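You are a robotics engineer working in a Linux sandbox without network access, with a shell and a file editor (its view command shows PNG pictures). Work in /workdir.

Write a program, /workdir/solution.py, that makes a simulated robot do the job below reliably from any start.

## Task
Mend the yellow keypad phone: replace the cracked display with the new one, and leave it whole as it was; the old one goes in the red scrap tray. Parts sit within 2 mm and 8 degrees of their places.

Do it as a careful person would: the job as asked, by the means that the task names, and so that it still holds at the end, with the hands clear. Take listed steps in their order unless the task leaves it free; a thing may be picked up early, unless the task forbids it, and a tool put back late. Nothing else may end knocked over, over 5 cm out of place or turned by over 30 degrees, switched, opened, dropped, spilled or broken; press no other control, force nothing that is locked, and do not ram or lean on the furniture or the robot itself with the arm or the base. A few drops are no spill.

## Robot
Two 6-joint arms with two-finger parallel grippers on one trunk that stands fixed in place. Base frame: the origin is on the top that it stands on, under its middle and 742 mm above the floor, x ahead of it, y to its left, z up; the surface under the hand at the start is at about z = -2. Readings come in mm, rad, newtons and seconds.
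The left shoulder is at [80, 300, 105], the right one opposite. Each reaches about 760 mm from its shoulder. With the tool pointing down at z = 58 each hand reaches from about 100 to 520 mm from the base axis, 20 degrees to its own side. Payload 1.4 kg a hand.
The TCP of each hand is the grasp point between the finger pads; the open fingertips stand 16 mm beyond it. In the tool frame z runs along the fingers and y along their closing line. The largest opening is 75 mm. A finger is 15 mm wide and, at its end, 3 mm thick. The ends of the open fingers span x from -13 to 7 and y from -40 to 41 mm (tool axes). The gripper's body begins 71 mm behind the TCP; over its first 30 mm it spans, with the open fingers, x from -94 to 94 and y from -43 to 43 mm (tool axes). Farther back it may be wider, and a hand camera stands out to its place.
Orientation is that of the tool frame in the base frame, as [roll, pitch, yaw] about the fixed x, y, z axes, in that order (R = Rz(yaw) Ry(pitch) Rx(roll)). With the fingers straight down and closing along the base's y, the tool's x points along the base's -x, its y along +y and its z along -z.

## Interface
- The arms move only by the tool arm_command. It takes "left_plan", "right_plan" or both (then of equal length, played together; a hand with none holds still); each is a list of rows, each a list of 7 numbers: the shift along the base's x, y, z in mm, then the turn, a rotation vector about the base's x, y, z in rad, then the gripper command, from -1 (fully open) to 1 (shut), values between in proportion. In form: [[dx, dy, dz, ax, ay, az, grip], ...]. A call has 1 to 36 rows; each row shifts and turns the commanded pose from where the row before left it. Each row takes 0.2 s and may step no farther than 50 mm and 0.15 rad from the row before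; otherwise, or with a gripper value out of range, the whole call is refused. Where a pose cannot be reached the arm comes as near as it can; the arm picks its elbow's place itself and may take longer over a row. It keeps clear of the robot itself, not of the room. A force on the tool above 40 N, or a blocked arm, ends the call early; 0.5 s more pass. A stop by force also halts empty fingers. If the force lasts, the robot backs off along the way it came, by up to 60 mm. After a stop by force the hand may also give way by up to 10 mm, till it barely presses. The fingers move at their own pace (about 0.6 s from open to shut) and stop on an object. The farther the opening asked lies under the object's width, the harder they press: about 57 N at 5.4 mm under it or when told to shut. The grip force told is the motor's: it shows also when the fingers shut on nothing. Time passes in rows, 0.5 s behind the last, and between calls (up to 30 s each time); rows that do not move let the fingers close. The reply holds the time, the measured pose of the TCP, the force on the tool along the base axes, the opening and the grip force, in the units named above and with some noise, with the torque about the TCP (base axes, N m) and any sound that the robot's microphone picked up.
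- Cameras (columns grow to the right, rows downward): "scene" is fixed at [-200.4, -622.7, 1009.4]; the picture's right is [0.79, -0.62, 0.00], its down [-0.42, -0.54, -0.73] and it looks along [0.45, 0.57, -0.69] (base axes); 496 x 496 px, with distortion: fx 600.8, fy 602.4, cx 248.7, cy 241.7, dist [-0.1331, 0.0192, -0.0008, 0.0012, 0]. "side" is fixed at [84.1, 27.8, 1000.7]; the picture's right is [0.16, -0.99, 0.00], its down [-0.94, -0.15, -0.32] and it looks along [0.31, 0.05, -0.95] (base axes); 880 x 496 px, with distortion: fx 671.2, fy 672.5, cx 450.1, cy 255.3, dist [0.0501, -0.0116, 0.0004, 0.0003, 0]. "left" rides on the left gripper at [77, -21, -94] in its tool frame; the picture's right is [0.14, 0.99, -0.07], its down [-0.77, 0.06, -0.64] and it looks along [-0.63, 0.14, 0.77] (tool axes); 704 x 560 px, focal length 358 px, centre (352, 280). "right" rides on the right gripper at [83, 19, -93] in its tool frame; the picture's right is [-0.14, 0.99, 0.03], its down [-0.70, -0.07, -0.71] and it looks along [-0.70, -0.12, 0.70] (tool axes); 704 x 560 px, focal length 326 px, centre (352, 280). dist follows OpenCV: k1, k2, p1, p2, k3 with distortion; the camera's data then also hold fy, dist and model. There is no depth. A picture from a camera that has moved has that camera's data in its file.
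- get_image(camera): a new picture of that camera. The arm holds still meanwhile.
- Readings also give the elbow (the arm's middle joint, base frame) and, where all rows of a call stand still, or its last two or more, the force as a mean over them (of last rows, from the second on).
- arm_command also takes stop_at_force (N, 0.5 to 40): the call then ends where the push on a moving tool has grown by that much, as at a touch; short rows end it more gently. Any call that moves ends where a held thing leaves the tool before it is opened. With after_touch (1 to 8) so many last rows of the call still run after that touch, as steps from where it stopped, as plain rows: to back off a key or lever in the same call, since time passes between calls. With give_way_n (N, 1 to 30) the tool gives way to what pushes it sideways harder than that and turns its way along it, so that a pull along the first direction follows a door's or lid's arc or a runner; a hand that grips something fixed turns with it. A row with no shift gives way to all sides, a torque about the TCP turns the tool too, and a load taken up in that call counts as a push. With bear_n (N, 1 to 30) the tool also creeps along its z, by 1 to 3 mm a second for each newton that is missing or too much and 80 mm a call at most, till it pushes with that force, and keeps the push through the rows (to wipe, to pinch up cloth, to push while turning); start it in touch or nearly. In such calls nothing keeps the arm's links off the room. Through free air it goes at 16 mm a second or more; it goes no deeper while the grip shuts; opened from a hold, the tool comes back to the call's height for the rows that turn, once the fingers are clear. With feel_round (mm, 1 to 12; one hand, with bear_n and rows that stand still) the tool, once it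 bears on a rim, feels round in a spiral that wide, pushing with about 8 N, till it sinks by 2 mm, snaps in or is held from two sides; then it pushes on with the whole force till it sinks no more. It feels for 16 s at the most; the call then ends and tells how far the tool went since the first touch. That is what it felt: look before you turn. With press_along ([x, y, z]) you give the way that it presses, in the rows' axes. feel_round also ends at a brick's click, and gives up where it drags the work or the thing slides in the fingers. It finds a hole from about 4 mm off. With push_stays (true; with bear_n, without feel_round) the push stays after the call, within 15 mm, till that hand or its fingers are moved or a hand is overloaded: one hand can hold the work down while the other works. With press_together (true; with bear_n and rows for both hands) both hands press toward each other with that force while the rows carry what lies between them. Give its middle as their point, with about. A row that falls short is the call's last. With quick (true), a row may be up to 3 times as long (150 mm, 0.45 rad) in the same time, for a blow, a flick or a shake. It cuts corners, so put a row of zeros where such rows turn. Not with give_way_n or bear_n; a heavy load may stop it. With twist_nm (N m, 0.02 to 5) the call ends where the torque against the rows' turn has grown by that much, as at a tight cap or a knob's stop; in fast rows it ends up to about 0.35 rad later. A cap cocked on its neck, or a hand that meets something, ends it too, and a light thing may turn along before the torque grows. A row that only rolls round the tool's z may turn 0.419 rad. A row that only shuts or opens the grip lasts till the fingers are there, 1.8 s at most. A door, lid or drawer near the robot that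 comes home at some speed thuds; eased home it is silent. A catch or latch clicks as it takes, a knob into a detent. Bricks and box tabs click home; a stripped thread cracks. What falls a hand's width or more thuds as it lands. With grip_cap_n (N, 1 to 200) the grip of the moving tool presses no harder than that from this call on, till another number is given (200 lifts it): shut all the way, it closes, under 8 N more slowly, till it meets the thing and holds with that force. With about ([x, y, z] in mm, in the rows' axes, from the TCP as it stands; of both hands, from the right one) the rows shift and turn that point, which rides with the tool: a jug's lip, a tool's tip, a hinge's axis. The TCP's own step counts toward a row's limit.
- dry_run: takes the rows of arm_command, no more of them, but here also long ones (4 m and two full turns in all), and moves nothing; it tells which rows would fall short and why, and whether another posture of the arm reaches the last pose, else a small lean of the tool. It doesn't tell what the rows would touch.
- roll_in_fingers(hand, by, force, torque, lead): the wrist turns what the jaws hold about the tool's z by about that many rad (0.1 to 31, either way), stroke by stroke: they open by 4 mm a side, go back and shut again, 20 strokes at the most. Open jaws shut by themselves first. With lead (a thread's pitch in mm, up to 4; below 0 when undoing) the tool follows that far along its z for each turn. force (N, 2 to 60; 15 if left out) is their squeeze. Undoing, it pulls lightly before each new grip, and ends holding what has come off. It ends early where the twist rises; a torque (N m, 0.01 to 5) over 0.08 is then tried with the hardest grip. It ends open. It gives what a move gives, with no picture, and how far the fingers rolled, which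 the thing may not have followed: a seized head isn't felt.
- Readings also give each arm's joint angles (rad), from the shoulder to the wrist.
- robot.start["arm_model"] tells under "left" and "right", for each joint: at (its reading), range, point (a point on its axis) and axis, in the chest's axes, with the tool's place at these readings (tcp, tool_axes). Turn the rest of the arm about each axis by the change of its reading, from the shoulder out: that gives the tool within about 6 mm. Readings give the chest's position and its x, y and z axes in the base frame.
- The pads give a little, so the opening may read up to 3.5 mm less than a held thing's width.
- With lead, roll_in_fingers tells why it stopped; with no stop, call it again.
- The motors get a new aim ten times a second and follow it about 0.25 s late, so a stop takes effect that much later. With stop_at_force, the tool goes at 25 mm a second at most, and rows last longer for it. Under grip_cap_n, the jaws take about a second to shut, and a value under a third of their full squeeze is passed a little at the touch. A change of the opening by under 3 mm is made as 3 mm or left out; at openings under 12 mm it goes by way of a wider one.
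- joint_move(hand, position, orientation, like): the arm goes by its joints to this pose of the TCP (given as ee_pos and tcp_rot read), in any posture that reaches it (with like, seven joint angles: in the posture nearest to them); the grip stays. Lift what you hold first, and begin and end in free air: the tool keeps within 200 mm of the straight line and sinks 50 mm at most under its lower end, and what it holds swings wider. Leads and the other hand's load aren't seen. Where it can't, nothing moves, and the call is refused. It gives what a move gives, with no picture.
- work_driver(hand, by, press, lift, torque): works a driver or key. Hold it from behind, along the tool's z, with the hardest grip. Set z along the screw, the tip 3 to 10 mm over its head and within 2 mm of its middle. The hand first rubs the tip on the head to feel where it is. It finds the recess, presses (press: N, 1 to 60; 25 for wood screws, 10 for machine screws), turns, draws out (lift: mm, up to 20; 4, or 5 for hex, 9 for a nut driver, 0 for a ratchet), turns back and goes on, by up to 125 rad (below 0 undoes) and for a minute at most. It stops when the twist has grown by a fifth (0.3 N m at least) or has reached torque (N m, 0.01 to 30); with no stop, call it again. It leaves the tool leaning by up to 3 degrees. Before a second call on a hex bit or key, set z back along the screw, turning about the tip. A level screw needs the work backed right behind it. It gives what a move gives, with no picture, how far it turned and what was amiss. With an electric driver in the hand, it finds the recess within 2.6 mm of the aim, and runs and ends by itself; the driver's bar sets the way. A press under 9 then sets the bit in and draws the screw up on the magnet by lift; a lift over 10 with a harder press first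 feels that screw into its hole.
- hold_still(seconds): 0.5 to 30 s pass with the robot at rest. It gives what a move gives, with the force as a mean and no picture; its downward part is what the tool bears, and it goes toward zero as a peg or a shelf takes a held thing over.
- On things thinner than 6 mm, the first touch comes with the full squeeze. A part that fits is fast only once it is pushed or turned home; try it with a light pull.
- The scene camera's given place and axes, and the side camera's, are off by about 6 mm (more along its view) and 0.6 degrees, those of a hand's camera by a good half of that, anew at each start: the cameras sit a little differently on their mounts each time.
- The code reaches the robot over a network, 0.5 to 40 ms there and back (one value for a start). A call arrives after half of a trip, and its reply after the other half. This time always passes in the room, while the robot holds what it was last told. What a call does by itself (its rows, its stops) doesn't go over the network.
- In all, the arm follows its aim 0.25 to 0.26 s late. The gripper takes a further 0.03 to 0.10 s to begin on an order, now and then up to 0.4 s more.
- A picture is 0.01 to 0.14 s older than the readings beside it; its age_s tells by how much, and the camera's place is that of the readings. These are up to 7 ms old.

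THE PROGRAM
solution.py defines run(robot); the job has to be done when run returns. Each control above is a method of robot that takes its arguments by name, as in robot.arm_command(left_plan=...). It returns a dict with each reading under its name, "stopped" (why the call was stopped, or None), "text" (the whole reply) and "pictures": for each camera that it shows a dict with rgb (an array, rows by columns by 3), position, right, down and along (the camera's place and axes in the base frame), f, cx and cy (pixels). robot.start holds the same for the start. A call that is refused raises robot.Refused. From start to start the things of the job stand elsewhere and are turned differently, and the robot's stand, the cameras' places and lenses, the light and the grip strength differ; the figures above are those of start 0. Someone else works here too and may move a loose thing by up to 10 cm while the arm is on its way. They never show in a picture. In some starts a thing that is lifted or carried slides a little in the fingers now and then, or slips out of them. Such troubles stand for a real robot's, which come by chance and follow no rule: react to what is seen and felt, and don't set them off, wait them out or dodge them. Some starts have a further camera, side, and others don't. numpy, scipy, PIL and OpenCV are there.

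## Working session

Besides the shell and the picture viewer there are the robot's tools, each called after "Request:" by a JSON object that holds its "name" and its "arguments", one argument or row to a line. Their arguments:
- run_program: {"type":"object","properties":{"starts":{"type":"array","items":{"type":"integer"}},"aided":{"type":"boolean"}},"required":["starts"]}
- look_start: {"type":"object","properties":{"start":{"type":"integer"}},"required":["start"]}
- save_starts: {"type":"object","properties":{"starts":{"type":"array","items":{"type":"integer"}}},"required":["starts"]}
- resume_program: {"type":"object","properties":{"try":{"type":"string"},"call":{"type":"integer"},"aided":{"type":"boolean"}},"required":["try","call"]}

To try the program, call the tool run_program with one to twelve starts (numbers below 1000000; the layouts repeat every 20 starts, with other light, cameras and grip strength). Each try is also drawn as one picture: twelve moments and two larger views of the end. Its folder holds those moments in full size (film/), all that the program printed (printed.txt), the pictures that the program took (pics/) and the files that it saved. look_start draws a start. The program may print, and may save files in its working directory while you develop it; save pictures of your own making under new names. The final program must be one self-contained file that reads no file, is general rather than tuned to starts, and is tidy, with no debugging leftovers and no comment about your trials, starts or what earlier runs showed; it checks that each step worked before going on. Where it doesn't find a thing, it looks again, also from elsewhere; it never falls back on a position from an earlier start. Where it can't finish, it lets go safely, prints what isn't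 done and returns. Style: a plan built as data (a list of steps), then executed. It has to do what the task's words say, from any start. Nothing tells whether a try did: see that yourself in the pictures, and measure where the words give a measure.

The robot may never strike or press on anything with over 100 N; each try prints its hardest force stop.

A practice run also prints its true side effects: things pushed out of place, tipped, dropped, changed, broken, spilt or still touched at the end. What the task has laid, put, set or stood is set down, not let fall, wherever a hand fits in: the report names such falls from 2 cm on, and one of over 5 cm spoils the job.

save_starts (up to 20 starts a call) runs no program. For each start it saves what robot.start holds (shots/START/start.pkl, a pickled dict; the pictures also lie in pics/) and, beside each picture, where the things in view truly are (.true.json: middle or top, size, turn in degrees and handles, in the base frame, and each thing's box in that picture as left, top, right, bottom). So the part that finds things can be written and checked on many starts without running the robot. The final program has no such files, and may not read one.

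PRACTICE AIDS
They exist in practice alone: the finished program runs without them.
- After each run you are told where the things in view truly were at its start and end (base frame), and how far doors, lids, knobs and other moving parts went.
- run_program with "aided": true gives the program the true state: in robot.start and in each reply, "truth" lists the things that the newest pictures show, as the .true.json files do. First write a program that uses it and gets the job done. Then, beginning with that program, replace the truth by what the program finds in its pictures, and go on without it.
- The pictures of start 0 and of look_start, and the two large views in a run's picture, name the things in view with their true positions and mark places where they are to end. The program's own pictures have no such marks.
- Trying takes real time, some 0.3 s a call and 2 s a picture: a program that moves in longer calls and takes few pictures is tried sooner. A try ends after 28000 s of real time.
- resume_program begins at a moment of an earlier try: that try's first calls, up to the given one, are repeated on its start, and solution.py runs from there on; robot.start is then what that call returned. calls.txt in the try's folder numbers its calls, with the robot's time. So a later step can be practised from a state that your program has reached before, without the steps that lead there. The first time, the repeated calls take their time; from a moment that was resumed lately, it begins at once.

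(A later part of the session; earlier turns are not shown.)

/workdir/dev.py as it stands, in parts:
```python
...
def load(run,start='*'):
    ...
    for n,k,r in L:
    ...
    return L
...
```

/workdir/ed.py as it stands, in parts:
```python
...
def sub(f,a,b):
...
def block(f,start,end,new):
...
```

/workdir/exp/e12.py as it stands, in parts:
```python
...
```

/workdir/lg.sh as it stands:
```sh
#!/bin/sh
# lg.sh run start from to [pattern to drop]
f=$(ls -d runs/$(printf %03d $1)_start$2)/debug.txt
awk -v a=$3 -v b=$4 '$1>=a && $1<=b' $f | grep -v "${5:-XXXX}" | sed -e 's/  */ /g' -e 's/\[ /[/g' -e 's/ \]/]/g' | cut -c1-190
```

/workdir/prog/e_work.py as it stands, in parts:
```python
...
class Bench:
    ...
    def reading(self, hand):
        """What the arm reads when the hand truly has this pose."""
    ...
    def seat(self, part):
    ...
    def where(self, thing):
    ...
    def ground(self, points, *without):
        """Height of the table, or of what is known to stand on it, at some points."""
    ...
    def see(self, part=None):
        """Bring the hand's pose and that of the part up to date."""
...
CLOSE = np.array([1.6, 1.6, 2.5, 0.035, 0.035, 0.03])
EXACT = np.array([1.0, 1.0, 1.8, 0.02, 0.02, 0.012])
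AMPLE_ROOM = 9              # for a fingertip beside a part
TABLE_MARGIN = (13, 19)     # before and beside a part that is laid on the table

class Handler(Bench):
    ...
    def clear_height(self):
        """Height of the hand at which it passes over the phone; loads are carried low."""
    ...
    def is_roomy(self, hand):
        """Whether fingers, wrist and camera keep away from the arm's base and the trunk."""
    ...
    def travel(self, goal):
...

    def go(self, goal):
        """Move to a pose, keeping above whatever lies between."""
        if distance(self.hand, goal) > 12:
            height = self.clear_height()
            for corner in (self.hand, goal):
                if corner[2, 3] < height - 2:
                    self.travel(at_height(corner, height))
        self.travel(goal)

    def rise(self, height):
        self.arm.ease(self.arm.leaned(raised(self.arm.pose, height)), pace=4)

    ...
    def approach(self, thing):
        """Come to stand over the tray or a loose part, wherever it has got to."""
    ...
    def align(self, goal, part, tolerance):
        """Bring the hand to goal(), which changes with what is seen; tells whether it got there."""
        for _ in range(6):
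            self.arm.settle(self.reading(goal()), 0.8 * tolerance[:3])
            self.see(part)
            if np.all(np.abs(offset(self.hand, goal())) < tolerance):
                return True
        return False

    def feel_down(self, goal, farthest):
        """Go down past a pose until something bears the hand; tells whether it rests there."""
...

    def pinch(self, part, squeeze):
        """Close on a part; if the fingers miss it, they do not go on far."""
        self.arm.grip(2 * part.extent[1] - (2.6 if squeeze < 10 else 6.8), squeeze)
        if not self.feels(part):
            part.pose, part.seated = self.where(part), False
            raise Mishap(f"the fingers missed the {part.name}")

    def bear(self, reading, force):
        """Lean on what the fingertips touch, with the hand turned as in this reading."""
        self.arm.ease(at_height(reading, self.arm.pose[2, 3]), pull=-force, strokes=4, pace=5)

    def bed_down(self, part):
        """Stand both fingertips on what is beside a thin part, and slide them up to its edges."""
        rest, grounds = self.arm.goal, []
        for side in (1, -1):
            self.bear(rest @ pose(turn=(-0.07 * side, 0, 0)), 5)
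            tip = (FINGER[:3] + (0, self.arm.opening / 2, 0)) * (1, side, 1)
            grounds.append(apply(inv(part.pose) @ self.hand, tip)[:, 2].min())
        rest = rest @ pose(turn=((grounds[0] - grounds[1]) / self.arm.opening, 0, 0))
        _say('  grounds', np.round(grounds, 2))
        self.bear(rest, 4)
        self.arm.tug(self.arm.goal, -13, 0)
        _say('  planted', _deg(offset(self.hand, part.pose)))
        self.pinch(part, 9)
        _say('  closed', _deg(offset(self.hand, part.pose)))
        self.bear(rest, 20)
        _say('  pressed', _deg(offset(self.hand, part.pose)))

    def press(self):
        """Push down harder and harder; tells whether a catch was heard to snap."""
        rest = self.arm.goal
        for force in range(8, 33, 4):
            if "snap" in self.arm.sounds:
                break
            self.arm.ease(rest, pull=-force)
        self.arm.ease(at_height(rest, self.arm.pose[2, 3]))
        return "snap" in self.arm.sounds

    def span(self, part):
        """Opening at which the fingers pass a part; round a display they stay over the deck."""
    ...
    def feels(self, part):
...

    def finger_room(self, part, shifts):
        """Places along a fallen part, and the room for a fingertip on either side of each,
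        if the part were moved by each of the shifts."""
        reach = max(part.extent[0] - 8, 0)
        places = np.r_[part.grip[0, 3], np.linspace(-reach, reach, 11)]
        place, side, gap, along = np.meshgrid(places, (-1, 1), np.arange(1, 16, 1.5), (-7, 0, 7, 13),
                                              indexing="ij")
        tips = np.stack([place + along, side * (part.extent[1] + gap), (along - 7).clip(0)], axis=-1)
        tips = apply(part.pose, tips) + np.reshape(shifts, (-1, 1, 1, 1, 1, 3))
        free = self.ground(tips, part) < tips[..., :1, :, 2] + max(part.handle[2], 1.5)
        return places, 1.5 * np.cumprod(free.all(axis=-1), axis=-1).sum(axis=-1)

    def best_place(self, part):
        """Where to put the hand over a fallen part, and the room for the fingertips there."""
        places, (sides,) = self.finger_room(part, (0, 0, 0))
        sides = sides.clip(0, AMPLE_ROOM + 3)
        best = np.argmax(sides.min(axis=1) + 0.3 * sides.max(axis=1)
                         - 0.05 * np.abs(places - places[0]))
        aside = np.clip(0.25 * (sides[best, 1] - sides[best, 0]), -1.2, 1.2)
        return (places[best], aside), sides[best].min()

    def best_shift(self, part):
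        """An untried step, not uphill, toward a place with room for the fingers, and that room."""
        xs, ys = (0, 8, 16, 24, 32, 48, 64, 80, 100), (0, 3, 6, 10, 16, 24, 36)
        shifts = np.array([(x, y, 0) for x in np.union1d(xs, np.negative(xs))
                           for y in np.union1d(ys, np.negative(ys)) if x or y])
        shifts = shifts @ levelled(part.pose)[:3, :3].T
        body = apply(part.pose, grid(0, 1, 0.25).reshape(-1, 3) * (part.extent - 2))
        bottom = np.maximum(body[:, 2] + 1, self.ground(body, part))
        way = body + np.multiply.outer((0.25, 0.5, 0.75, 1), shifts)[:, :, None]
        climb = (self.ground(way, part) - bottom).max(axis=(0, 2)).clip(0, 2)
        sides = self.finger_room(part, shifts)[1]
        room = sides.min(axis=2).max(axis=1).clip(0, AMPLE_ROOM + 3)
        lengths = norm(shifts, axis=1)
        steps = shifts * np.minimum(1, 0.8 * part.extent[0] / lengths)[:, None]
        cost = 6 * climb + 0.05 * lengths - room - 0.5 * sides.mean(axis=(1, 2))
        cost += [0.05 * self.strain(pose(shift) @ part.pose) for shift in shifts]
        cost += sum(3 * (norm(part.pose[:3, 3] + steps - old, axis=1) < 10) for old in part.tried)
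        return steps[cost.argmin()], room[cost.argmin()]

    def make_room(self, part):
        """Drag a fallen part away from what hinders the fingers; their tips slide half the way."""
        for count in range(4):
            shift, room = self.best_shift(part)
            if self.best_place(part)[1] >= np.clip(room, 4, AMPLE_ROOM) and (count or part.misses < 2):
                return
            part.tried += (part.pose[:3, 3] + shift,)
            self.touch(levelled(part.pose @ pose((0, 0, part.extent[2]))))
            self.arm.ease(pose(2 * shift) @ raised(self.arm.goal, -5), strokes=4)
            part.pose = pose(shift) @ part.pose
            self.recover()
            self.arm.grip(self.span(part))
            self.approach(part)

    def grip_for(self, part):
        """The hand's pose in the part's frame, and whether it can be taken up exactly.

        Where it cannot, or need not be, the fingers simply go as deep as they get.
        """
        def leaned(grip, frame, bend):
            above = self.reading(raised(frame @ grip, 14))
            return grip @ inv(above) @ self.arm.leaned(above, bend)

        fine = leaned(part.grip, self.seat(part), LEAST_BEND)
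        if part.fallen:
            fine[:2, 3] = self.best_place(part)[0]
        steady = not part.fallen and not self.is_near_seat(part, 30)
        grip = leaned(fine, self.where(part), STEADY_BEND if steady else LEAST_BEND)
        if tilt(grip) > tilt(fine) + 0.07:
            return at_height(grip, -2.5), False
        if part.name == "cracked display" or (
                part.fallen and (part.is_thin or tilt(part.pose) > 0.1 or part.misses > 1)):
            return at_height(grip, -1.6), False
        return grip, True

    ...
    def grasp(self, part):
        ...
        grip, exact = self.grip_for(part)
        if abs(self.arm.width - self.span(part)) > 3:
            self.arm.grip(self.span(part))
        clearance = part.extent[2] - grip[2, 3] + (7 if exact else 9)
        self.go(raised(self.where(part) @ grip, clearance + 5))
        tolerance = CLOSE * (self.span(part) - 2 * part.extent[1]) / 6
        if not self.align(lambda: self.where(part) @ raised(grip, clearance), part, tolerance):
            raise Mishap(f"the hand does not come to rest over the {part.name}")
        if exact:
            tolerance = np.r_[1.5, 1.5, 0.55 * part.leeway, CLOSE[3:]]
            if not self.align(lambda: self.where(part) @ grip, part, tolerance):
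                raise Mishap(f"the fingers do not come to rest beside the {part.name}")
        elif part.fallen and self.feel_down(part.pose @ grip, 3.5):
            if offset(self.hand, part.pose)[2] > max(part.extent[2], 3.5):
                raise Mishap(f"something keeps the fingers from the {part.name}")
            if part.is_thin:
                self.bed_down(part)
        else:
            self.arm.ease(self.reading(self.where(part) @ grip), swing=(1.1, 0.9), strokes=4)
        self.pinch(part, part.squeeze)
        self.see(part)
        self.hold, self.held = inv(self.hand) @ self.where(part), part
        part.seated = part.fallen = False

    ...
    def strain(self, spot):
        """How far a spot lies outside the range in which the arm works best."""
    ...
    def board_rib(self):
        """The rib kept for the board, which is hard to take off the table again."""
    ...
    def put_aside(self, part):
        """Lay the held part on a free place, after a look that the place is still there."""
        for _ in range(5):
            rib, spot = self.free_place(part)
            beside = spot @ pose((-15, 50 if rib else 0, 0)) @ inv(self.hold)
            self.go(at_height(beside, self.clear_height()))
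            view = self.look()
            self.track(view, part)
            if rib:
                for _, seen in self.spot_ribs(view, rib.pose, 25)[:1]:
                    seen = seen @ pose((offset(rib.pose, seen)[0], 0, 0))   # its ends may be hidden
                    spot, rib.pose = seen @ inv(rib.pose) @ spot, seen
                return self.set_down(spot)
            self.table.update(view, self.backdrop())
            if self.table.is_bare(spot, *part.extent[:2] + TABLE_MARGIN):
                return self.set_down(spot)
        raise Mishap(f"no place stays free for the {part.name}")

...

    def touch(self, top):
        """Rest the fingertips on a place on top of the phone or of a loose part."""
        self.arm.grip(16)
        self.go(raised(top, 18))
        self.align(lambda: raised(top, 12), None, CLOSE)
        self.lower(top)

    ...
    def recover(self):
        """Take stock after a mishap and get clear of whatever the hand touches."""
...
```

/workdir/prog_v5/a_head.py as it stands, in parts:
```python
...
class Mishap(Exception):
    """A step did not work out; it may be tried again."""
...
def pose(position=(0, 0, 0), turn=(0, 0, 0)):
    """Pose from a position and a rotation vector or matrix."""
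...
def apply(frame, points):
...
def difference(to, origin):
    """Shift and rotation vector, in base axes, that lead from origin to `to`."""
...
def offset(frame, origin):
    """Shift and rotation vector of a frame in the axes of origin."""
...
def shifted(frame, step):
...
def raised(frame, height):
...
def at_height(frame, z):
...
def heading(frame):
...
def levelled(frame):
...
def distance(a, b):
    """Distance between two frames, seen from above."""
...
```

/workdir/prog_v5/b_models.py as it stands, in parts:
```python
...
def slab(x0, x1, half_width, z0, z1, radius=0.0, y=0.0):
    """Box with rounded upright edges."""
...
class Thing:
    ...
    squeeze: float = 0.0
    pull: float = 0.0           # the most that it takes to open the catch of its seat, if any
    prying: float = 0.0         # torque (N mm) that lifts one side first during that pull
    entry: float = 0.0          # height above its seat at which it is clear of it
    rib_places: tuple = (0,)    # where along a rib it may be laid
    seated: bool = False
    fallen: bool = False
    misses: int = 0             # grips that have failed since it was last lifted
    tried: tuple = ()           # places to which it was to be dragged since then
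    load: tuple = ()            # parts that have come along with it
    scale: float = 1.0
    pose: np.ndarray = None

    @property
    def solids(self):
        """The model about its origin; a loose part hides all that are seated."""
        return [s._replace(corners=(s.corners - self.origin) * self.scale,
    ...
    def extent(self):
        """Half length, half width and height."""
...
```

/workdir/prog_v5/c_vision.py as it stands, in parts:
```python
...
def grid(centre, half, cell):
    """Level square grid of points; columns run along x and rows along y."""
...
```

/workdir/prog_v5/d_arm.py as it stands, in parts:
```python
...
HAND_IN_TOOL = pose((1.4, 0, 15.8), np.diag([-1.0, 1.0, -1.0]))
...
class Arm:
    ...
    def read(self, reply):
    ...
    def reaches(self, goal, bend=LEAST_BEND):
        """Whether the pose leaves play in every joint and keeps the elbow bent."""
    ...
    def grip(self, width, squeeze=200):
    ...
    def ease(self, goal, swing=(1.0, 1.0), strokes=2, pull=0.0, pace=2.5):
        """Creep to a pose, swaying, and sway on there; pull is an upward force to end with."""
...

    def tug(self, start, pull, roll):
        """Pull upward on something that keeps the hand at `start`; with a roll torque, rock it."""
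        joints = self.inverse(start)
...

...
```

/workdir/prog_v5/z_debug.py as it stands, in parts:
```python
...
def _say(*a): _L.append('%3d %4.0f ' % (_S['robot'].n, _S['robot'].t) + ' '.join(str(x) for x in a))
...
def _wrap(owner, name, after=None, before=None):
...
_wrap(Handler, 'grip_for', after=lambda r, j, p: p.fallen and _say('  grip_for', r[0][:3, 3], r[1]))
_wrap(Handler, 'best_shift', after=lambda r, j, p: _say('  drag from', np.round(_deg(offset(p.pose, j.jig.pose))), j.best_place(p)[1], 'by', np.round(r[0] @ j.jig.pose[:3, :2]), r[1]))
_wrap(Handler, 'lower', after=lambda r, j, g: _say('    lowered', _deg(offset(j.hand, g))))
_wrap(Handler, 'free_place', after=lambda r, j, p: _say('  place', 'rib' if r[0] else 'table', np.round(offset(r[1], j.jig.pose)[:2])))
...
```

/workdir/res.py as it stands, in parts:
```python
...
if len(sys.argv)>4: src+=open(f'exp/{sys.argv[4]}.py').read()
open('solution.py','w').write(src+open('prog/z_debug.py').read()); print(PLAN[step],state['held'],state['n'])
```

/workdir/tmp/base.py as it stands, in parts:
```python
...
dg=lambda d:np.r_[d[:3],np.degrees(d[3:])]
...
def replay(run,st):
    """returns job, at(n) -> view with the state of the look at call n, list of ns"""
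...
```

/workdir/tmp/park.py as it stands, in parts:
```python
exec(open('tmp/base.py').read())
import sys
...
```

```bash
cd /workdir && cat > tmp/t.py <<'E'
from ed import *
block('e_work.py','    def bear(self, reading, force):','    def press(self):','''    def bed_down(self, part):
        """Slide the fingertips slowly up to the edges of a thin part, pressing them down."""
        rest = at_height(self.arm.goal, self.arm.pose[2, 3])
        self.arm.ease(rest, pull=-4, strokes=4)
        self.arm.tug(rest, -13)
        self.arm.grip(2 * part.extent[1] - 2.6, 7.5)
        self.arm.tug(at_height(rest, self.arm.pose[2, 3]), -20)

''')
block('e_work.py','    def pinch(self, part, squeeze):','    def bed_down','''    def pinch(self, part):
        """Close on a part; if the fingers miss it, they do not go on far."""
        self.arm.grip(2 * part.extent[1] - 6.8, part.squeeze)
        if not self.feels(part):
            part.pose, part.seated = self.where(part), False
            raise Mishap(f"the fingers missed the {part.name}")

''')
sub('e_work.py','self.pinch(part, part.squeeze)','self.pinch(part)')
sub('d_arm.py','def tug(self, start, pull, roll):','def tug(self, start, pull, roll=0.0):')
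block('e_work.py','        places, (sides,) = self.finger_room(part, (0, 0, 0))','        aside = np.clip(0.25','''        places, rooms = self.finger_room(part, np.outer((0, -8, 8), part.pose[:3, 0]))
        rooms = rooms.clip(0, AMPLE_ROOM + 3)
        sides = rooms[0]
        best = np.argmax(sides.min(axis=1) + rooms.mean(axis=(0, 2))
                         - 0.05 * np.abs(places - places[0]))
''')
block('e_work.py','    def make_room(self, part):','    def grip_for','''    def nudge(self, part, shift):
        """Push a part by its end, or else drag it under the fingertips, which slide half way."""
        along, across = shift @ levelled(part.pose)[:3, :2]
        length, _, height = part.extent
        start = part.pose @ pose((-np.sign(along) * (length + height + 9), 0, 0))
        tips = apply(start, slab(-7, 7, 12, 0, 0))
        if abs(across) < 0.3 * abs(along) and -8 < (self.ground(tips, part) - tips[:, 2]).max() < 2:
            way = shift * (1 + 5 / abs(along))
        else:
            start, way = part.pose @ pose((0, 0, height)), 2 * shift
        self.touch(levelled(start))
        self.arm.ease(pose(way) @ raised(self.arm.goal, -6), strokes=4)
        part.pose = pose(shift) @ part.pose

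    def make_room(self, part):
        """Move a fallen part away from what hinders the fingers."""
        for count in range(4):
            shift, room = self.best_shift(part)
            if self.best_place(part)[1] >= np.clip(room, 4, AMPLE_ROOM) and (count or part.misses < 2):
                return
            part.tried += (part.pose[:3, 3] + shift,)
            self.nudge(part, shift)
            self.recover()
            self.arm.grip(self.span(part))
            self.approach(part)

''')
sub('z_debug.py',"_wrap(Handler, 'lower',","_wrap(Handler, 'touch', before=lambda j, t: _say('  touch', np.round(offset(t, j.jig.pose)[:3])))\n_wrap(Handler, 'lower',")
E
python - < tmp/t.py
sed -i 's/^SEED, REPS = .*/SEED, REPS = 1, 10/' exp/e12.py; python res.py 61 59 248 e12
cat > dr.sh <<'E'
#!/bin/sh
# dr.sh run start: pick-ups of fallen parts
./lg.sh $1 $2 ${3:-0} ${4:-9999} | grep "== take\|drag\|grip_for\|MISHAP\|touch\|Error\|spot\|HEARD" | grep -v "HEARD None stopped in row.*left the tool" | sed -e 's/(stopped in row.*hand): //' -e 's/; the commanded.*//' -e 's/!! MISHAP//' -e 's/\. / /g' -e 's/\.\]/]/g' | awk '/== take/{printf "\n%s %s.%s:",$1,$5,$6; next}{$1="";$2=""; printf "%s;",$0}' | sed -e 's/  */ /g' -e 's/drag from//g' -e 's/ -1.6\] False/]/g' -e 's/spot board [0-9. ]*\[[^]]*\]/spot/g' | cut -c1-420; echo
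E
chmod +x dr.sh
```

```text
('park', 'board') None 248
```

Request:
{"name": "resume_program", "arguments": {
  "try": "061_start59",
  "call": 248
}}

```text
start 59: the program ran to its end; ended at 1576 s after 518 calls; force stops 0; side effects: kp mat is still touched; picture: runs/066_start59/film.png
truly, at the start (base frame, mm): new display middle [366.0, -32.0, 6.0], turned -104.0 degrees; yellow phone cover middle [283.0, 113.0, 26.0], turned -92.0 degrees; red scrap tray top [353.0, 254.0, -2.0], turned -111.0 degrees; phone earpiece middle [387.0, -306.0, 8.0], turned -92.0 degrees; front camera middle [388.0, -263.0, 8.0], turned -92.0 degrees; rear camera middle [385.0, -350.0, 9.0], turned -92.0 degrees; red scrap tray middle [353.0, 254.0, 4.0], turned -111.0 degrees; headphone jack middle [390.0, -222.0, 8.0], turned -92.0 degrees; large shield middle [329.0, -265.0, 7.0], turned -92.0 degrees; small main board middle [327.0, -331.0, 7.0], turned -92.0 degrees; small shield middle [331.0, -218.0, 7.0], turned -92.0 degrees; sim reader middle [266.0, -261.0, 8.0], turned -92.0 degrees; blue parts mat middle [275.0, -282.0, 0.0], turned -92.0 degrees; memory card reader middle [267.0, -217.0, 8.0], turned -92.0 degrees; vibration motor middle [212.0, -259.0, 8.0], turned -92.0 degrees; small phone frame middle [209.0, -329.0, 8.0], turned -92.0 degrees
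truly, at the end (base frame, mm): new display middle [364.0, -31.0, 6.0], turned -103.0 degrees; key mat middle [261.0, 114.0, 21.0], turned -92.0 degrees; long circuit board middle [231.0, 61.0, 2.0], turned -103.0 degrees; blue phone battery middle [161.0, 107.0, -3.0], turned -92.0 degrees; keypad phone front middle [283.0, 113.0, 21.0], turned -92.0 degrees; speaker module middle [112.0, 115.0, -3.0], turned -92.0 degrees; antenna module middle [184.0, 166.0, -3.0], turned -92.0 degrees; battery cradle middle [272.0, -6.0, 6.0], turned -103.0 degrees; yellow phone cover middle [226.0, 235.0, 1.0], turned -92.0 degrees; cracked display middle [303.0, 112.0, 21.0], turned -92.0 degrees; red scrap tray top [353.0, 254.0, -2.0], turned -111.0 degrees; grey parts mat middle [266.0, -39.0, -1.0], turned -103.0 degrees; phone earpiece middle [387.0, -306.0, 8.0], turned -92.0 degrees; front camera middle [388.0, -263.0, 8.0], turned -92.0 degrees; rear camera middle [385.0, -350.0, 9.0], turned -92.0 degrees; headphone jack middle [390.0, -222.0, 8.0], turned -92.0 degrees
[2, 2, 2, 1, 1, 'FAIL']
```

```bash
cd /workdir && ./dr.sh 66 59
```

```text
1 0.1:  [-34 -53 8 11 0 -4] 12.0 by [-0 -6] 12.0; grip_for [8.11 0]; the arm stopped the held thing left the tool;
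20 0.2:  [-33 -55 7 10 0 -3] 12.0 by [-0 -3] 12.0; grip_for [8.11 0];
43 1.1:  [-45 -67 4 -6 2 3] 4.5 by [39 -4] 12.0; touch [-104 -70 6];  [-12 -64 3 -4 1 3] 3.0 by [-8 -10] 12.0; touch [-12 -64 4];  [-13 -67 4 -5 1 2] 6.0 by [16 -9] 12.0; touch [-13 -66 5];  [-9 -69 3 -5 1 2] 7.5 by [38 -7] 12.0; touch [-68 -70 5]; grip_for [-1.89 -1.2]; something keeps the fingers from the board;
117 1.2:  [16 -64 3 -4 1 1] 1.5 by [0 -10] 12.0; touch [16 -64 4];  [16 -66 3 -5 1 -0] 3.0 by [24 -10] 12.0; touch [16 -66 4];  [24 -67 3 -5 1 -6] 9.0 by [31 -10] 12.0; grip_for [40.54 -0.75];
169 2.1:  [-45 -60 7 9 -0 -1] 12.0 by [0 3] 12.0; grip_for [-1.89 0]; the fingers missed the board;
187 2.2:  [-45 -62 4 -6 1 0] 6.0 by [-39 0] 12.0; touch [13 -62 2];  [-66 -63 4 -7 2 -0] 4.5 by [-39 2] 12.0; touch [-8 -64 2];  [-82 -63 4 -7 2 -1] 4.5 by [-39 3] 12.0; touch [-24 -64 3];  [-99 -64 4 -8 2 -1] 12.0 by [-32 7] 12.0; grip_for [-40.54 0];
268 3.1:  [-76 -56 8 9 -0 5] 12.0 by [-0 3] 12.0; grip_for [-1.89 0];
294 4.1:  [-34 -51 8 10 -1 5] 12.0 by [1 -6] 12.0; grip_for [-40.54 0];
320 5.1:  [-36 -50 7 21 -0 -0] 6.0 by [39 -2] 12.0; touch [-94 -50 7];  [-27 -58 7 12 1 -10] 12.0 by [8 -1] 12.0; grip_for [-1.89 0]; the fingers missed the board;
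357 5.2:  [-26 -58 7 12 1 -10] 12.0 by [-1 -3] 12.0; grip_for [-1.89 0]; the fingers missed the board;
373 5.3:  [-26 -58 7 12 1 -11] 12.0 by [-1 -3] 12.0; touch [-26 -58 8];  [-26 -58 7 12 1 -11] 12.0 by [16 -3] 12.0; grip_for [-1.89 -0]; the fingers missed the board;
403 5.4:  [-26 -58 7 12 1 -11] 12.0 by [16 -3] 12.0; touch [-84 -47 9];  [-26 -58 7 12 1 -11] 12.0 by [-17 -3] 12.0; grip_for [-1.89 0]; the fingers missed the board;
441 5.5:  [-26 -58 7 12 1 -11] 12.0 by [-17 -3] 12.0; touch [-26 -58 8];  [-28 -58 7 20 -2 -11] 0.0 by [-39 4] 12.0; touch [30 -69 7];  [-52 -53 8 14 2 -11] 12.0 by [-1 -6] 12.0; grip_for [16.22 -0]; something keeps the fingers from the board;
488 5.6:  [-52 -53 8 14 2 -11] 12.0 by [-1 -6] 12.0; touch [-52 -53 9];  [-52 -53 8 13 2 -11] 12.0 by [-33 -0] 12.0; grip_for [16.22 0]; the fingers missed the board;
```

```bash
cd /workdir && ./lg.sh 66 59 357 372 'settle\|travel' | cut -c1-130; ./lg.sh 66 59 8 18 'settle\|travel' | cut -c1-130; python pv.py 1.2 3 66:59:366 66:59:178 66:59:480 66:59:110 66:59:324 66:59:418 crop=150,200,500,540
```

```text
357 1212 == take 5 2
357 1212 grasp board
358 1213 grip 44.6 44.5
358 1213 approach board
360 1215 drag from [-26. -58. 7. 12. 1. -10.] 12.0 by [-1. -3.] 12.0
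360 1215 grip_for [-1.89 0. -1.6] False
363 1222 see [0.95, 0.49, 0.86] hand-part [-0.29 -1.53 7.94 -0.5 -0.13 -0.02]
365 1230 bed_down board
368 1235 grip 36.0 34.9
370 1237 grip 31.8 31.3
370 1237 !! MISHAP the fingers missed the board 
370 1237 recover
372 1240 grip 39.5 39.7
 8 461 see [0.94, 0.47, 0.86] hand-part [8.87 -1.12 8.55 -0.72 -0.04 0.1]
 10 470 bed_down board
 13 475 grip 36.0 38.2
 15 477 grip 31.8 37.8
 16 477 see [0.95, 0.49, 0.89] hand-part [8.05 0.12 -0.37 0.81 0.09 0.05]
 16 477 lift board
 17 478 HEARD None stopped in row 4 (left hand): the held thing left the tool; the commanded pose is now the measured one [-0.2, 0
 17 478 !! MISHAP the arm stopped (stopped in row 4 (left hand): the held thing left the tool; the commanded pose is now the measu
 17 478 recover
```

View /workdir/tmp/m.png

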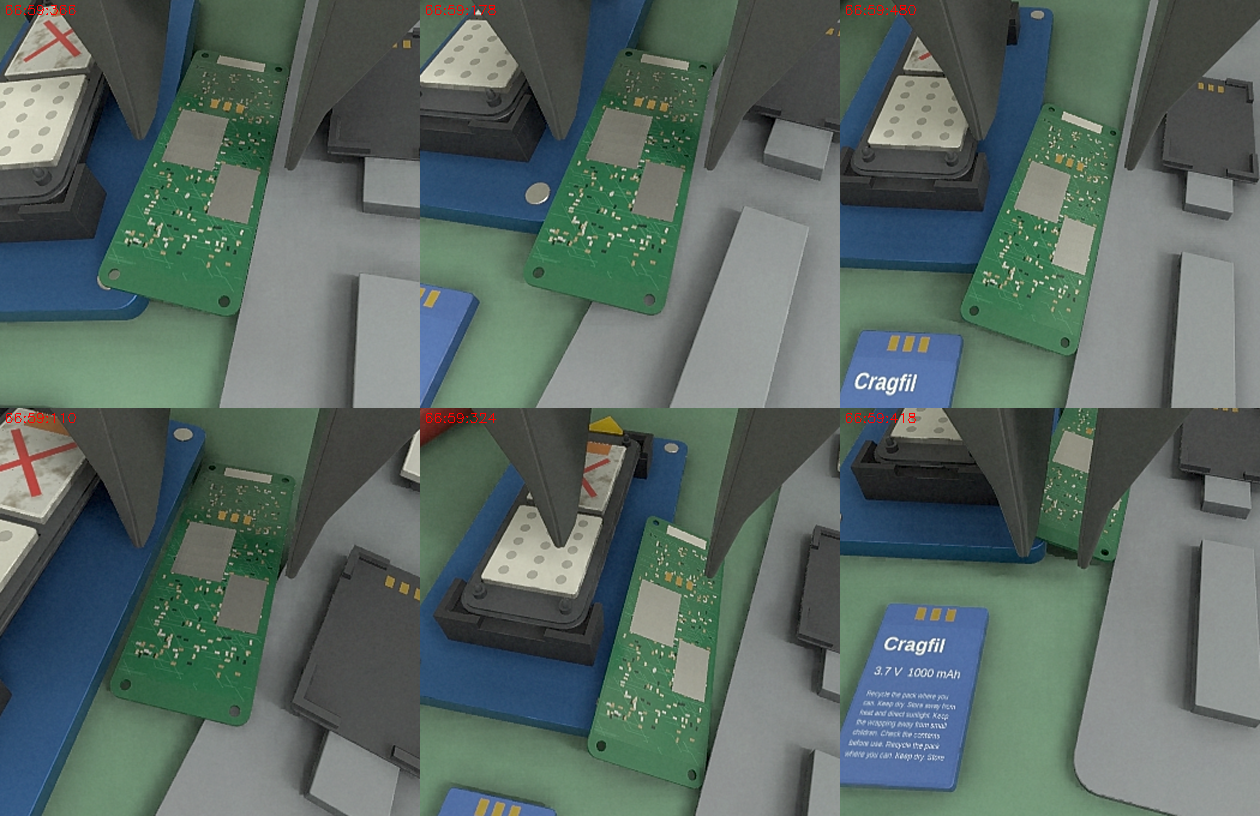

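```bash
cd /workdir && cat > tmp/t.py <<'E'
from ed import *
block('e_work.py','    def go(self, goal):','    def rise','''    def askew(self, hand):
        """A thin part is carried at an angle to the gaps in which it could get wedged."""
        for angle in (-0.7, 0.7) if self.held and self.held.is_thin else ():
            turn = heading(self.jig.pose) + angle - heading(hand)
            turned = shifted(hand, np.r_[0, 0, 0, 0, 0, turn])
            if self.is_roomy(turned) and self.arm.reaches(self.reading(turned)):
                return turned
        return hand

    def go(self, goal):
        """Move to a pose, keeping above whatever lies between."""
        way = [self.hand, goal]
        if distance(*way) > 12:
            start, end = (at_height(frame, max(frame[2, 3], self.clear_height())) for frame in way)
            way[1:1] = start, self.askew(start), self.askew(end), end
        for before, frame in zip(way, way[1:]):
            if np.any(np.abs(difference(frame, before)) > CLOSE):
                self.travel(frame)

''')
sub('e_work.py','''            beside = spot @ pose((-15, 50 if rib else 0, 0)) @ inv(self.hold)
''','''            beside = self.askew(spot @ inv(self.hold)) @ pose((-15, 55 if rib else 0, 0))
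''')
block('e_work.py','    def pinch(self, part):','    def press(self):','''    def pinch(self, part, squeeze):
        """Close on a part; if the fingers miss it, they do not go on far."""
        self.arm.grip(2 * part.extent[1] - 6.8, squeeze)
        if not self.feels(part):
            part.pose, part.seated = self.where(part), False
            raise Mishap(f"the fingers missed the {part.name}")

    def scoop(self, part):
        """Slide the fingertips slowly up to the edges of a thin part, pressing them down."""
        rest = at_height(self.arm.goal, self.arm.pose[2, 3])
        self.arm.ease(rest, pull=-4, strokes=4)
        self.arm.tug(rest, -13)
        for squeeze in (7.5, 12, 18):
            self.arm.grip(2 * part.extent[1] - 6.8, squeeze)
            if self.arm.opening < 2 * part.extent[1] + 0.3:
                break
        self.pinch(part, 7.5)
        self.arm.tug(at_height(rest, self.arm.pose[2, 3]), -22)

''')
block('e_work.py','        if exact:\n            tolerance = np.r_[1.5','        self.see(part)\n        self.hold, self.held','''        grounded = False
        if exact:
            tolerance = np.r_[1.5, 1.5, 0.55 * part.leeway, CLOSE[3:]]
            if not self.align(lambda: self.where(part) @ grip, part, tolerance):
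                raise Mishap(f"the fingers do not come to rest beside the {part.name}")
        elif grounded := part.fallen and self.feel_down(part.pose @ grip, 3.5):
            if offset(self.hand, part.pose)[2] > max(part.extent[2], 3.5):
                raise Mishap(f"something keeps the fingers from the {part.name}")
        else:
            self.arm.ease(self.reading(self.where(part) @ grip), swing=(1.1, 0.9), strokes=4)
        if grounded and part.is_thin:
            self.scoop(part)
        else:
            self.pinch(part, part.squeeze)
''')
block('e_work.py','    def finger_room(self, part, shifts):','    def grip_for','''    def finger_room(self, part, shifts):
        """Places along a fallen part, and the room and depth for a fingertip on either side of
        each, if the part were moved by each of the shifts."""
        reach = max(part.extent[0] - 8, 0)
        places = np.r_[part.grip[0, 3], np.linspace(-reach, reach, 11)]
        x, side, gap, toe = np.meshgrid(places, (-1, 1), np.arange(1, 13, 1.5), (-7, 0, 7, 13),
                                        indexing="ij")
        tips = np.stack([x + toe, side * (part.extent[1] + gap), (toe - 7).clip(0)], axis=-1)
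        tips = apply(part.pose, tips) + np.reshape(shifts, (-1, 1, 1, 1, 1, 3))
        depths = (tips[..., :1, :, 2] - self.ground(tips, part)).min(axis=-1)
        rooms = 1.5 * np.cumprod(depths > -max(part.handle[2], 1.5), axis=-1).sum(axis=-1)
        return places, rooms, depths[..., :4].min(axis=-1)

    def best_place(self, part):
        """Where to put the hand over a fallen part, and the room for the fingertips there."""
        places, rooms, depths = self.finger_room(part, np.outer((0, -8, 8), part.pose[:3, 0]))
        best = np.argmax(rooms[0].min(axis=1) + rooms.mean(axis=(0, 2))
                         + part.is_thin * depths[0].min(axis=1).clip(-2, 4)
                         - 0.05 * np.abs(places - places[0]))
        right, left = rooms[0, best]
        return (places[best], np.clip(0.25 * (left - right), -1.2, 1.2)), min(left, right)

    def pushing_place(self, part, direction):
        """Where the shut fingers stand to push a part lengthwise, if they can."""
        length, _, height = part.extent
        place = part.pose @ pose((-direction * (length + height + 9), -20 * part.pose[2, 1], 0))
        step = self.ground(apply(place, slab(-7, 7, 5, 0, 0)), part).max() - place[2, 3]
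        return place if -12 < step < 2 else None

    def best_shift(self, part):
        """A step, not uphill, toward an untried place with room for the fingers, and that room."""
        xs, ys = (0, 8, 16, 24, 32, 48, 64, 80, 100), (0, 3, 6, 10, 16, 24, 36)
        moves = np.array([(x, y, 0) for x in np.union1d(xs, np.negative(xs))
                          for y in np.union1d(ys, np.negative(ys)) if x or y])
        pushes = [end for end in (-1, 1) if self.pushing_place(part, end) is not None]
        dragged = (moves[:, 1] != 0) | ~np.isin(np.sign(moves[:, 0]), pushes)
        shifts = moves @ levelled(part.pose)[:3, :3].T
        body = apply(part.pose, grid(0, 1, 0.25).reshape(-1, 3) * (part.extent - 2))
        bottom = np.maximum(body[:, 2] + 1, self.ground(body, part))
        way = body + np.multiply.outer((0.25, 0.5, 0.75, 1), shifts)[:, :, None]
        climb = (self.ground(way, part) - bottom).max(axis=(0, 2)).clip(0, 2)
        rooms = self.finger_room(part, shifts)[1]
        room, lengths = rooms.min(axis=2).max(axis=1), norm(shifts, axis=1)
        cost = 6 * climb + 3 * dragged + 0.05 * lengths - room - 0.5 * rooms.mean(axis=(1, 2))
        cost += [0.05 * self.strain(pose(shift) @ part.pose) for shift in shifts]
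        for place, radius in part.tried:
            cost += 3 * (1 - norm(part.pose[:3, 3] + shifts - place, axis=1) / radius).clip(0)
        best = cost.argmin()
        return shifts[best], dragged[best], room[best]

    def make_room(self, part):
        """Push a fallen part away from what hinders the fingers, or drag it under their tips."""
        for count in range(4):
            shift, dragged, room = self.best_shift(part)
            if self.best_place(part)[1] >= np.clip(room, 4, 9) and (count or part.misses < 2):
                break
            part.tried += ((part.pose[:3, 3] + shift, 5 + 0.7 * norm(shift)),)
            if dragged:
                shift *= min(1, 0.8 * part.extent[0] / norm(shift))
                place, slack = part.pose @ pose((0, 0, part.extent[2])), shift
            else:
                place = self.pushing_place(part, np.sign(shift @ part.pose[:3, 0]))
                slack = shift * 6 / norm(shift)
            self.touch(levelled(place), 16 if dragged else 4)
            self.arm.ease(pose(shift + slack) @ raised(self.arm.goal, -6), strokes=4)
            part.pose = pose(shift) @ part.pose
            self.recover()
            self.arm.grip(self.span(part))
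            self.approach(part)
        part.tried += ((part.pose[:3, 3], 40),)

''')
sub('e_work.py','''    def touch(self, top):
        """Rest the fingertips on a place on top of the phone or of a loose part."""
        self.arm.grip(16)''','''    def touch(self, top, width=16):
        """Rest the fingertips on the top of something."""
        self.arm.grip(width)''')
sub('e_work.py','AMPLE_ROOM = 9              # for a fingertip beside a part\n','')
sub('b_models.py','# places to which it was to be dragged since then','# places (middle, radius) where it lay or was to go since then')
sub('z_debug.py','bed_down','scoop')
sub('z_debug.py',"np.round(r[0] @ j.jig.pose[:3, :2]), r[1]))","np.round(r[0] @ j.jig.pose[:3, :2]), 'PD'[int(r[1])], r[2]))")
E
python - < tmp/t.py
cat > tmp/t2.py <<'E'
exec(open('tmp/base.py').read())
j,at,ns=replay(66,59); p=j.parts['board']
for n in (4,46,47,120,121,172,173,190,191,323,324,360,470,471,472,473,474,491):
    if n not in ns: continue
    at(n); p.tried=((p.pose[:3,3],40),)*2; t=time.time(); r=j.best_shift(p)
    print(n,np.round(dg(offset(p.pose,j.jig.pose))),j.best_place(p),np.round(r[0]@j.jig.pose[:3,:2]),r[1:],round(time.time()-t,2))
seen=set()
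for run,sts in ((61,(45,52,53,56,58,59,60,68,69,70,74,75)),(55,(41,42,43,44,47,57,66)),(54,(51,))):
  for st in sts:
    j,at,ns=replay(run,st); at(ns[len(ns)//3]); p=j.parts['board']; j.held=p; p.seated=True; p.fallen=False; j.held=None; g=j.grip_for(p)[0]; j.held=p; j.hold=inv(g); p.seated=False
    o=[]
    for f in (j.seat(p), j.board_rib().pose):
        h=at_height(f@g,j.jig.pose[2,3]+42); t=j.askew(h); o.append((round(np.degrees(heading(t)-heading(j.jig.pose))), round(distance(h,j.arm.base)), round(distance(t@j.mounting,j.arm.base))))
    b=t@pose((-15,55,0))
    print(st%20,o,j.is_roomy(b),np.round(b[:2,3]),round(distance(b@j.mounting,j.arm.base)), round(np.degrees(heading(f)-heading(j.jig.pose))))
E
timeout 500 python - < tmp/t2.py | sed 's/np.float64//g'
```

```text
4 [-35. -53.   8.  11.   0.  -4.] (((8.10870217476836), (0.0)), (12.0)) [48. -3.] (np.False_, (12.0)) 0.61
46 [-45. -69.  44.  -0.  -0.   5.] (((-1.8851848883045368), (0.0)), (12.0)) [-30. -27.] (np.True_, (12.0)) 0.61
120 [ 16. -64.   2.  -4.   1.   1.] (((-1.8851848883045368), (-1.2)), (1.5)) [48.  1.] (np.False_, (12.0)) 0.57
172 [-46. -35.  45.  -0.  -0.  -1.] (((-1.8851848883045368), (0.0)), (12.0)) [-33. -23.] (np.True_, (12.0)) 0.57
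190 [-45. -60.   7.   9.  -0.  -1.] (((-1.8851848883045368), (0.0)), (12.0)) [48. -1.] (np.False_, (12.0)) 0.58
323 [-32. -39.  45.  -1.  -1.  -3.] (((-1.8851848883045368), (0.0)), (12.0)) [-33. -22.] (np.True_, (12.0)) 0.6
360 [-27. -59.   7.  12.   2. -10.] (((-1.8851848883045368), (0.0)), (12.0)) [-47.   8.] (np.False_, (12.0)) 0.59
5 [(-40, 321, 234), (-40, 352, 267)] True [345. 109.] 255 0
12 [(-40, 374, 292), (-40, 402, 330)] True [272.  -7.] 297 6
13 [(-40, 269, 186), (-40, 296, 232)] True [242. 107.] 192 3
16 [(-40, 251, 172), (-40, 345, 277)] True [316. 111.] 244 0
18 [(-40, 299, 220), (-40, 325, 272)] True [182.  42.] 225 -9
19 [(-40, 287, 203), (-40, 302, 242)] True [207.  74.] 199 -12
0 [(-40, 298, 218), (-40, 341, 257)] True [355. 151.] 245 -3
8 [(-40, 205, 131), (-40, 295, 236)] True [259. 128.] 194 -6
9 [(40, 180, 196), (-40, 270, 203)] True [241. 147.] 160 -3
10 [(-40, 329, 247), (-40, 388, 336)] True [203. -19.] 289 0
14 [(-40, 383, 294), (-40, 408, 334)] True [268. -18.] 300 0
15 [(-40, 308, 220), (-40, 278, 205)] True [247. 133.] 169 -15
1 [(-40, 310, 225), (-40, 346, 275)] True [245.  40.] 241 12
2 [(-40, 347, 256), (-40, 340, 256)] True [280.  67.] 231 3
3 [(-40, 386, 310), (-40, 385, 319)] True [282.  17.] 290 -9
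4 [(-40, 323, 240), (-40, 319, 243)] True [272.  91.] 216 -9
7 [(-40, 303, 217), (-40, 350, 282)] True [264.  59.] 241 3
17 [(-40, 348, 268), (-40, 349, 278)] True [270.  49.] 251 0
6 [(-40, 214, 145), (-40, 333, 286)] True [226.  61.] 236 -6
11 [(-40, 349, 267), (-40, 350, 272)] True [304.  74.] 252 -3
```

```bash
cd /workdir && sed -i 's/for angle in (-0.7, 0.7) if/for angle in (-0.7, -0.5) if/' prog/e_work.py; ./lg.sh 61 60 192 325 'settle\|travel\|recover\|approach\|grasp' | sed -e 's/the commanded pose is now the measured one//' | grep -v MISHAP | cut -c1-150 | head -50; ./lg.sh 61 74 208 240 'settle\|travel\|recover\|approach\|grasp' | sed -e 's/the commanded pose is now the measured one//' | grep -v MISHAP | cut -c1-150
```

```text
192 357 see [0.87] hand-part [20.68 -1.41 10.01 -0.15 0.24 -0.06]
194 362 see [0.88] hand-part [21.94 -0.04 0.72 -0.11 -0.06 -0.05]
195 363 grip 33.6 39.4
196 363 see [0.86] hand-part [21.97 0.05 0.75 -0.12 -0.08 -0.01]
196 363 lift cradle
215 393 HEARD None stopped in row 4 (left hand): the held thing left the tool;  [-0.3, 0.3, 0.4]
217 396 grip 40.0 40.0
218 398 == park cradle
219 398 grip 46.4 46.1
222 401 grip 52.4 51.8
226 408 see [0.86, 0.73, 0.77, 0.72, 0.33, 0.73, 0.77, 0.71, 0.76] hand-part [22.23 -0.99 10.68 -0.04 -0.03 0.41] seat [-0.42 -0.02 0.74 0. 0. -0.05]
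228 414 see [0.93, 0.81, 0.79] hand-part [20.92 -0.8 0.73 -0.06 0.45 0.17] seat [-0.4 0.07 0.68 0. 0. -0.2]
229 415 grip 33.6 39.4
230 415 see [0.92, 0.78, 0.83, 0.78, 0.83] hand-part [20.95 0.11 0.76 0.22 0.42 0.38] seat [-0.39 0.02 0.64 0. 0. -0.38]
230 415 lift cradle
247 442 HEARD None stopped in row 4 (left hand): the held thing left the tool;  [-0.3, 0.0, -0.5]
249 445 grip 42.6 42.6
250 447 == park cradle
251 448 grip 46.4 46.7
254 451 grip 52.4 52.8
258 458 see [0.91, 0.72, 0.74, 0.75, 0.38, 0.72, 0.74, 0.71, 0.75] hand-part [22.95 1.19 10.79 -0.09 -0.24 0.21] seat [-0.35 -0.08 0.63 0. 0. 0.06]
261 467 see [0.93, 0.73, 0.77, 0.71, 0.33, 0.73, 0.77, 0.7, 0.66] hand-part [21.34 0.32 1.28 -0.09 0.03 -0.06] seat [-0.34 -0.09 0.56 0. 0. 0.23]
266 482 see [0.93, 0.76, 0.77, 0.68, 0.31, 0.76, 0.77, 0.7, 0.53] hand-part [22.52 -0.49 0.44 0.06 -0.14 0.11] seat [-0.32 0. 0.5 0. 0. -0.11]
267 483 grip 33.6 39.4
268 483 see [0.92, 0.78, 0.8, 0.74, 0.3, 0.78, 0.8, 0.74, 0.73] hand-part [22.52 0.13 0.52 0.29 -0.19 0.45] seat [-0.28 0. 0.46 0. 0. -0.43]
268 483 lift cradle
285 510 HEARD None stopped in row 3 (left hand): the held thing left the tool;  [-0.2, 0.6, 0.7]
287 513 grip 42.9 42.9
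288 515 == park cradle
289 516 grip 46.4 46.7
292 519 grip 52.4 52.8
296 526 see [0.93, 0.76, 0.77, 0.71, 0.35, 0.76, 0.77, 0.69, 0.77] hand-part [22.95 0.21 8.43 -0.14 0.08 0.05] seat [-0.26 -0.09 0.49 0. 0. 0.1]
300 538 see [0.92, 0.75, 0.76, 0.72, 0.32, 0.75, 0.76, 0.64, 0.64] hand-part [21.31 0.34 1.03 0.02 -0.08 0.14] seat [-0.28 0.01 0.43 0. 0. -0.03]
301 540 grip 33.6 39.4
302 540 see [0.92, 0.79, 0.8, 0.79, 0.8] hand-part [21.34 0.11 1.09 -0.04 -0.12 0.12] seat [-0.27 0. 0.4 0. 0. -0.06]
302 540 lift cradle
309 551 HEARD pop None [-1.2, -0.8, -1.0]
309 551 unsnap cradle 7 [-1.9, 0.4, -2.9] [0.18, 0.02, 0.04] pop
311 554 parted [0.95, 0.77, 0.77, 0.91]
312 554 see [0.93, 0.75, 0.75] hold [21.28 0.04 1.58 0.1 -0.89 0.22] seat [-0.47 0.87 11.76 -0.49 0.56 -0.21]
312 554 place rib [-121. -140.]
314 558 ribs [(0.6, 264.0, 99.0, 2)]
314 558 set_down
319 574 lowered [0.92 -0.43 -0.39 -0.05 0.06 -0.1]
319 574 release
320 575 grip 52.4 52.5
322 578 see [0.91, 0.91] hand-part [21.49 -1.19 9.73 -0.17 -0.94 0.03]
322 578 == park board
323 579 grip 52.4 52.5
214 413 see [0.92] hand-part [22.62 0.36 1.07 -0.13 -0.11 0.08]
215 414 grip 31.9 37.5
216 414 see [0.91] hand-part [22.66 0.17 1.11 -0.18 -0.17 0.04]
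216 414 lift cradle
234 443 HEARD None stopped in row 4 (left hand): the held thing left the tool;  [-0.9, 0.2, -0.8]
236 445 grip 38.8 38.9
237 447 == park cradle
238 448 grip 44.7 44.9
```

```bash
cd /workdir && cat > tmp/cr.py <<'E'
import glob,re,sys
for d in sorted(glob.glob('runs/%s_start*'%sys.argv[1])):
    L=[l.split() for l in open(d+'/debug.txt')]; R=open(d+'/debug.txt').read().split('\n'); out=[]
    for i,w in enumerate(L):
        if w[2:4]==['lift',sys.argv[2]] and i+1<len(L) and int(L[i+1][0])-int(w[0])>3:
            hp=re.findall(r'-?[\d.]+',R[i-1].split('hand-part')[1])[:6]
            out.append('x%s z%s r%s p%s n%d %s'%(hp[0],hp[2],hp[3],hp[4],int(L[i+1][0])-int(w[0]),'SLIP' if 'left the tool' in R[i+1] else 'slip2' if any('left the tool' in x for x in R[i+2:i+4]) else 'ok'))
    print(d[5:],' | '.join(out))
E
python tmp/cr.py 061 cradle; python tmp/cr.py 055 cradle
```

```text
061_start45 x21.64 z0.48 r0.02 p-0.16 n12 ok
061_start52 x20.08 z0.59 r0.21 p0.31 n4 ok
061_start53 x22.05 z0.51 r0.16 p-0.04 n16 ok
061_start56 x23.13 z0.69 r-0.2 p0. n18 ok
061_start58 x22.26 z1.11 r0.15 p-0.09 n7 ok
061_start59 x21.93 z0.77 r-0.19 p0.01 n13 ok
061_start60 x21.97 z0.75 r-0.12 p-0.08 n19 SLIP | x20.95 z0.76 r0.22 p0.42 n17 SLIP | x22.52 z0.52 r0.29 p-0.19 n17 SLIP | x21.34 z1.09 r-0.04 p-0.12 n7 ok
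061_start68 x21.41 z1.01 r-0.04 p0.01 n13 ok
061_start69 x23.83 z0.63 r-0.05 p-0.02 n17 ok
061_start70 x24.12 z1.12 r0.06 p-0.1 n9 ok
061_start74 x22.66 z1.11 r-0.18 p-0.17 n18 SLIP | x20.27 z0.98 r0.43 p0.06 n14 ok
061_start75 x24.6 z0.75 r0.32 p-0.12 n11 ok
055_start40 x23.09 z0.67 r0.1 p0.14 n12 ok
055_start41 x20.96 z0.51 r0.09 p-0.04 n14 ok
055_start42 x21.1 z0.71 r0.12 p0.05 n11 ok
055_start43 x23.65 z0.64 r-0.23 p-0.15 n15 ok
055_start44 x21.95 z0.7 r0.1 p0. n12 ok
055_start47 x25.12 z0.82 r-0.31 p-0.1 n16 ok
055_start48 x21.16 z0.61 r0.03 p0.01 n13 ok
055_start49 x23.65 z0.76 r-0.07 p0. n15 ok
055_start54 x21.9 z1.03 r0.28 p-0.19 n17 SLIP | x21.19 z0.61 r-0.02 p0.06 n16 SLIP | x21.87 z0.79 r0.25 p-0.18 n12 ok
055_start55 x24.26 z0.85 r-0.23 p0.11 n14 ok
055_start57 x24.9 z0.62 r0.22 p-0.12 n12 ok | x22.96 z1.17 r0.04 p0.08 n15 ok
055_start66 x24.41 z0.7 r0.07 p-0.03 n16 ok
```

```bash
cd /workdir && cat > tmp/t2.py <<'E'
exec(open('tmp/base.py').read())
def show(run,st,a,b):
    L=[x for x in load(run,st)[1:] if x[0]!='note']; p0=None; print(run,st)
    for i in range(a,b+1):
        r=L[i-1][2]
        if 'left_ee_pos' not in r: continue
        p=pose(r['left_ee_pos'],Rotation.from_euler('xyz',r['left_tcp_rot']).as_matrix())@HAND_IN_TOOL
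        if p0 is None: p0=p
        if (b-i)%2==1 or i==b: print(i,np.round(dg(offset(p,p0)),1),r['left_contact_force'],r['left_wrist_torque'][0],r['left_opening'],r['left_grip_force'],r.get('heard') or '')
show(61,60,195,215); show(61,60,301,309); show(61,74,215,234)
E
timeout 500 python - < tmp/t2.py | sed 's/  */ /g'
```

```text
61 60
198 [-0.8 -0.7 0.4 -0.4 0.2 0.2] [-1.5, 0.0, 0.4] 0.12 39.4 41.9 
200 [-0.6 -0.9 0.4 -0.2 0.2 0.3] [1.6, -0.4, -1.1] 0.09 39.4 42.0 
202 [-0.9 -1.5 0.6 -0.4 0.2 0.3] [0.7, 0.7, -2.2] 0.01 39.4 42.0 
204 [-1.2 -1.6 0.7 -0.4 0.2 0.3] [-0.9, -0.2, -1.3] 0.15 39.4 42.7 
206 [-1.1 -1.3 0.9 -0.5 0.3 0.4] [1.7, -0.2, -1.5] 0.18 39.4 42.1 
208 [-1.3 -1.4 1.1 -0.6 0.3 0.3] [1.6, -0.7, -2.7] 0.23 39.4 42.0 
210 [-1.2 -1.6 1.3 -0.5 0.2 0.2] [0.6, 0.0, -3.8] 0.22 39.4 42.3 
212 [-1.2 -1.6 1.4 -0.6 0.3 0.2] [4.2, 0.2, -0.4] 0.35 39.4 42.2 
214 [-1.6 -1.9 2.2 -1.7 0.6 -0. ] [-0.1, 2.8, -3.5] -0.03 39.4 42.0 
215 [ -2. -12.2 16.2 -4.2 -0.6 0.2] [-0.3, 0.3, 0.4] 0.0 32.0 0.0 
61 60
304 [-0.9 -0.6 0.3 -0.2 0.2 -0. ] [-0.5, 0.7, -0.7] 0.15 39.4 43.6 
306 [-1. -1.2 0.3 -0.2 0.3 -0.1] [-1.0, 0.3, 0.4] 0.13 39.4 42.9 
308 [-0.8 -0.6 0.5 -0.2 0.2 0.2] [-1.9, 0.4, -2.9] 0.18 39.4 43.1 
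309 [ 0. -4.6 6.1 -1.6 -0.2 0.3] [-1.2, -0.8, -1.0] 0.07 39.4 43.9 pop
61 74
215 [ 0. 0. 0. -0. -0. -0.] [1.0, 0.1, 1.2] -0.08 37.5 39.7 
217 [-0.1 -0.3 0.3 -0.2 0. -0.1] [2.7, -1.9, 0.8] 0.21 37.5 39.6 
219 [-0.4 -0.8 -0. -0.1 0. -0.3] [2.3, -0.1, -0.9] 0.2 37.5 40.0 
221 [-0.4 -0.6 -0. -0.2 0. -0.5] [-1.0, 1.9, -1.9] 0.13 37.7 40.7 
223 [ 0. -0.5 -0.1 -0.5 0. -0.6] [-0.5, 0.3, -0.1] 0.06 37.7 40.4 
225 [-0.1 -0.8 0.1 -0.5 0.3 -0.6] [0.1, 0.3, -0.2] 0.15 37.7 40.5 
227 [-0.2 -1.4 0.4 -0.6 0.2 -0.7] [-2.5, 3.0, 0.2] 0.07 37.7 40.4 
229 [-0.3 -1.8 0.8 -0.7 0.4 -0.7] [1.2, 1.5, 1.1] 0.1 37.7 40.0 
231 [-0.3 -2.1 1.3 -1.3 0.2 -0.3] [2.2, 0.5, 0.4] 0.09 37.5 40.0 
233 [-0.3 -2.3 1.9 -1.7 0.6 -0.2] [-0.8, 2.3, -1.3] -0.06 37.5 40.2 
234 [ -1.7 -16.9 19.6 -4.9 -1.1 -0.3] [-0.9, 0.2, -0.8] -0.02 30.8 0.1 
```

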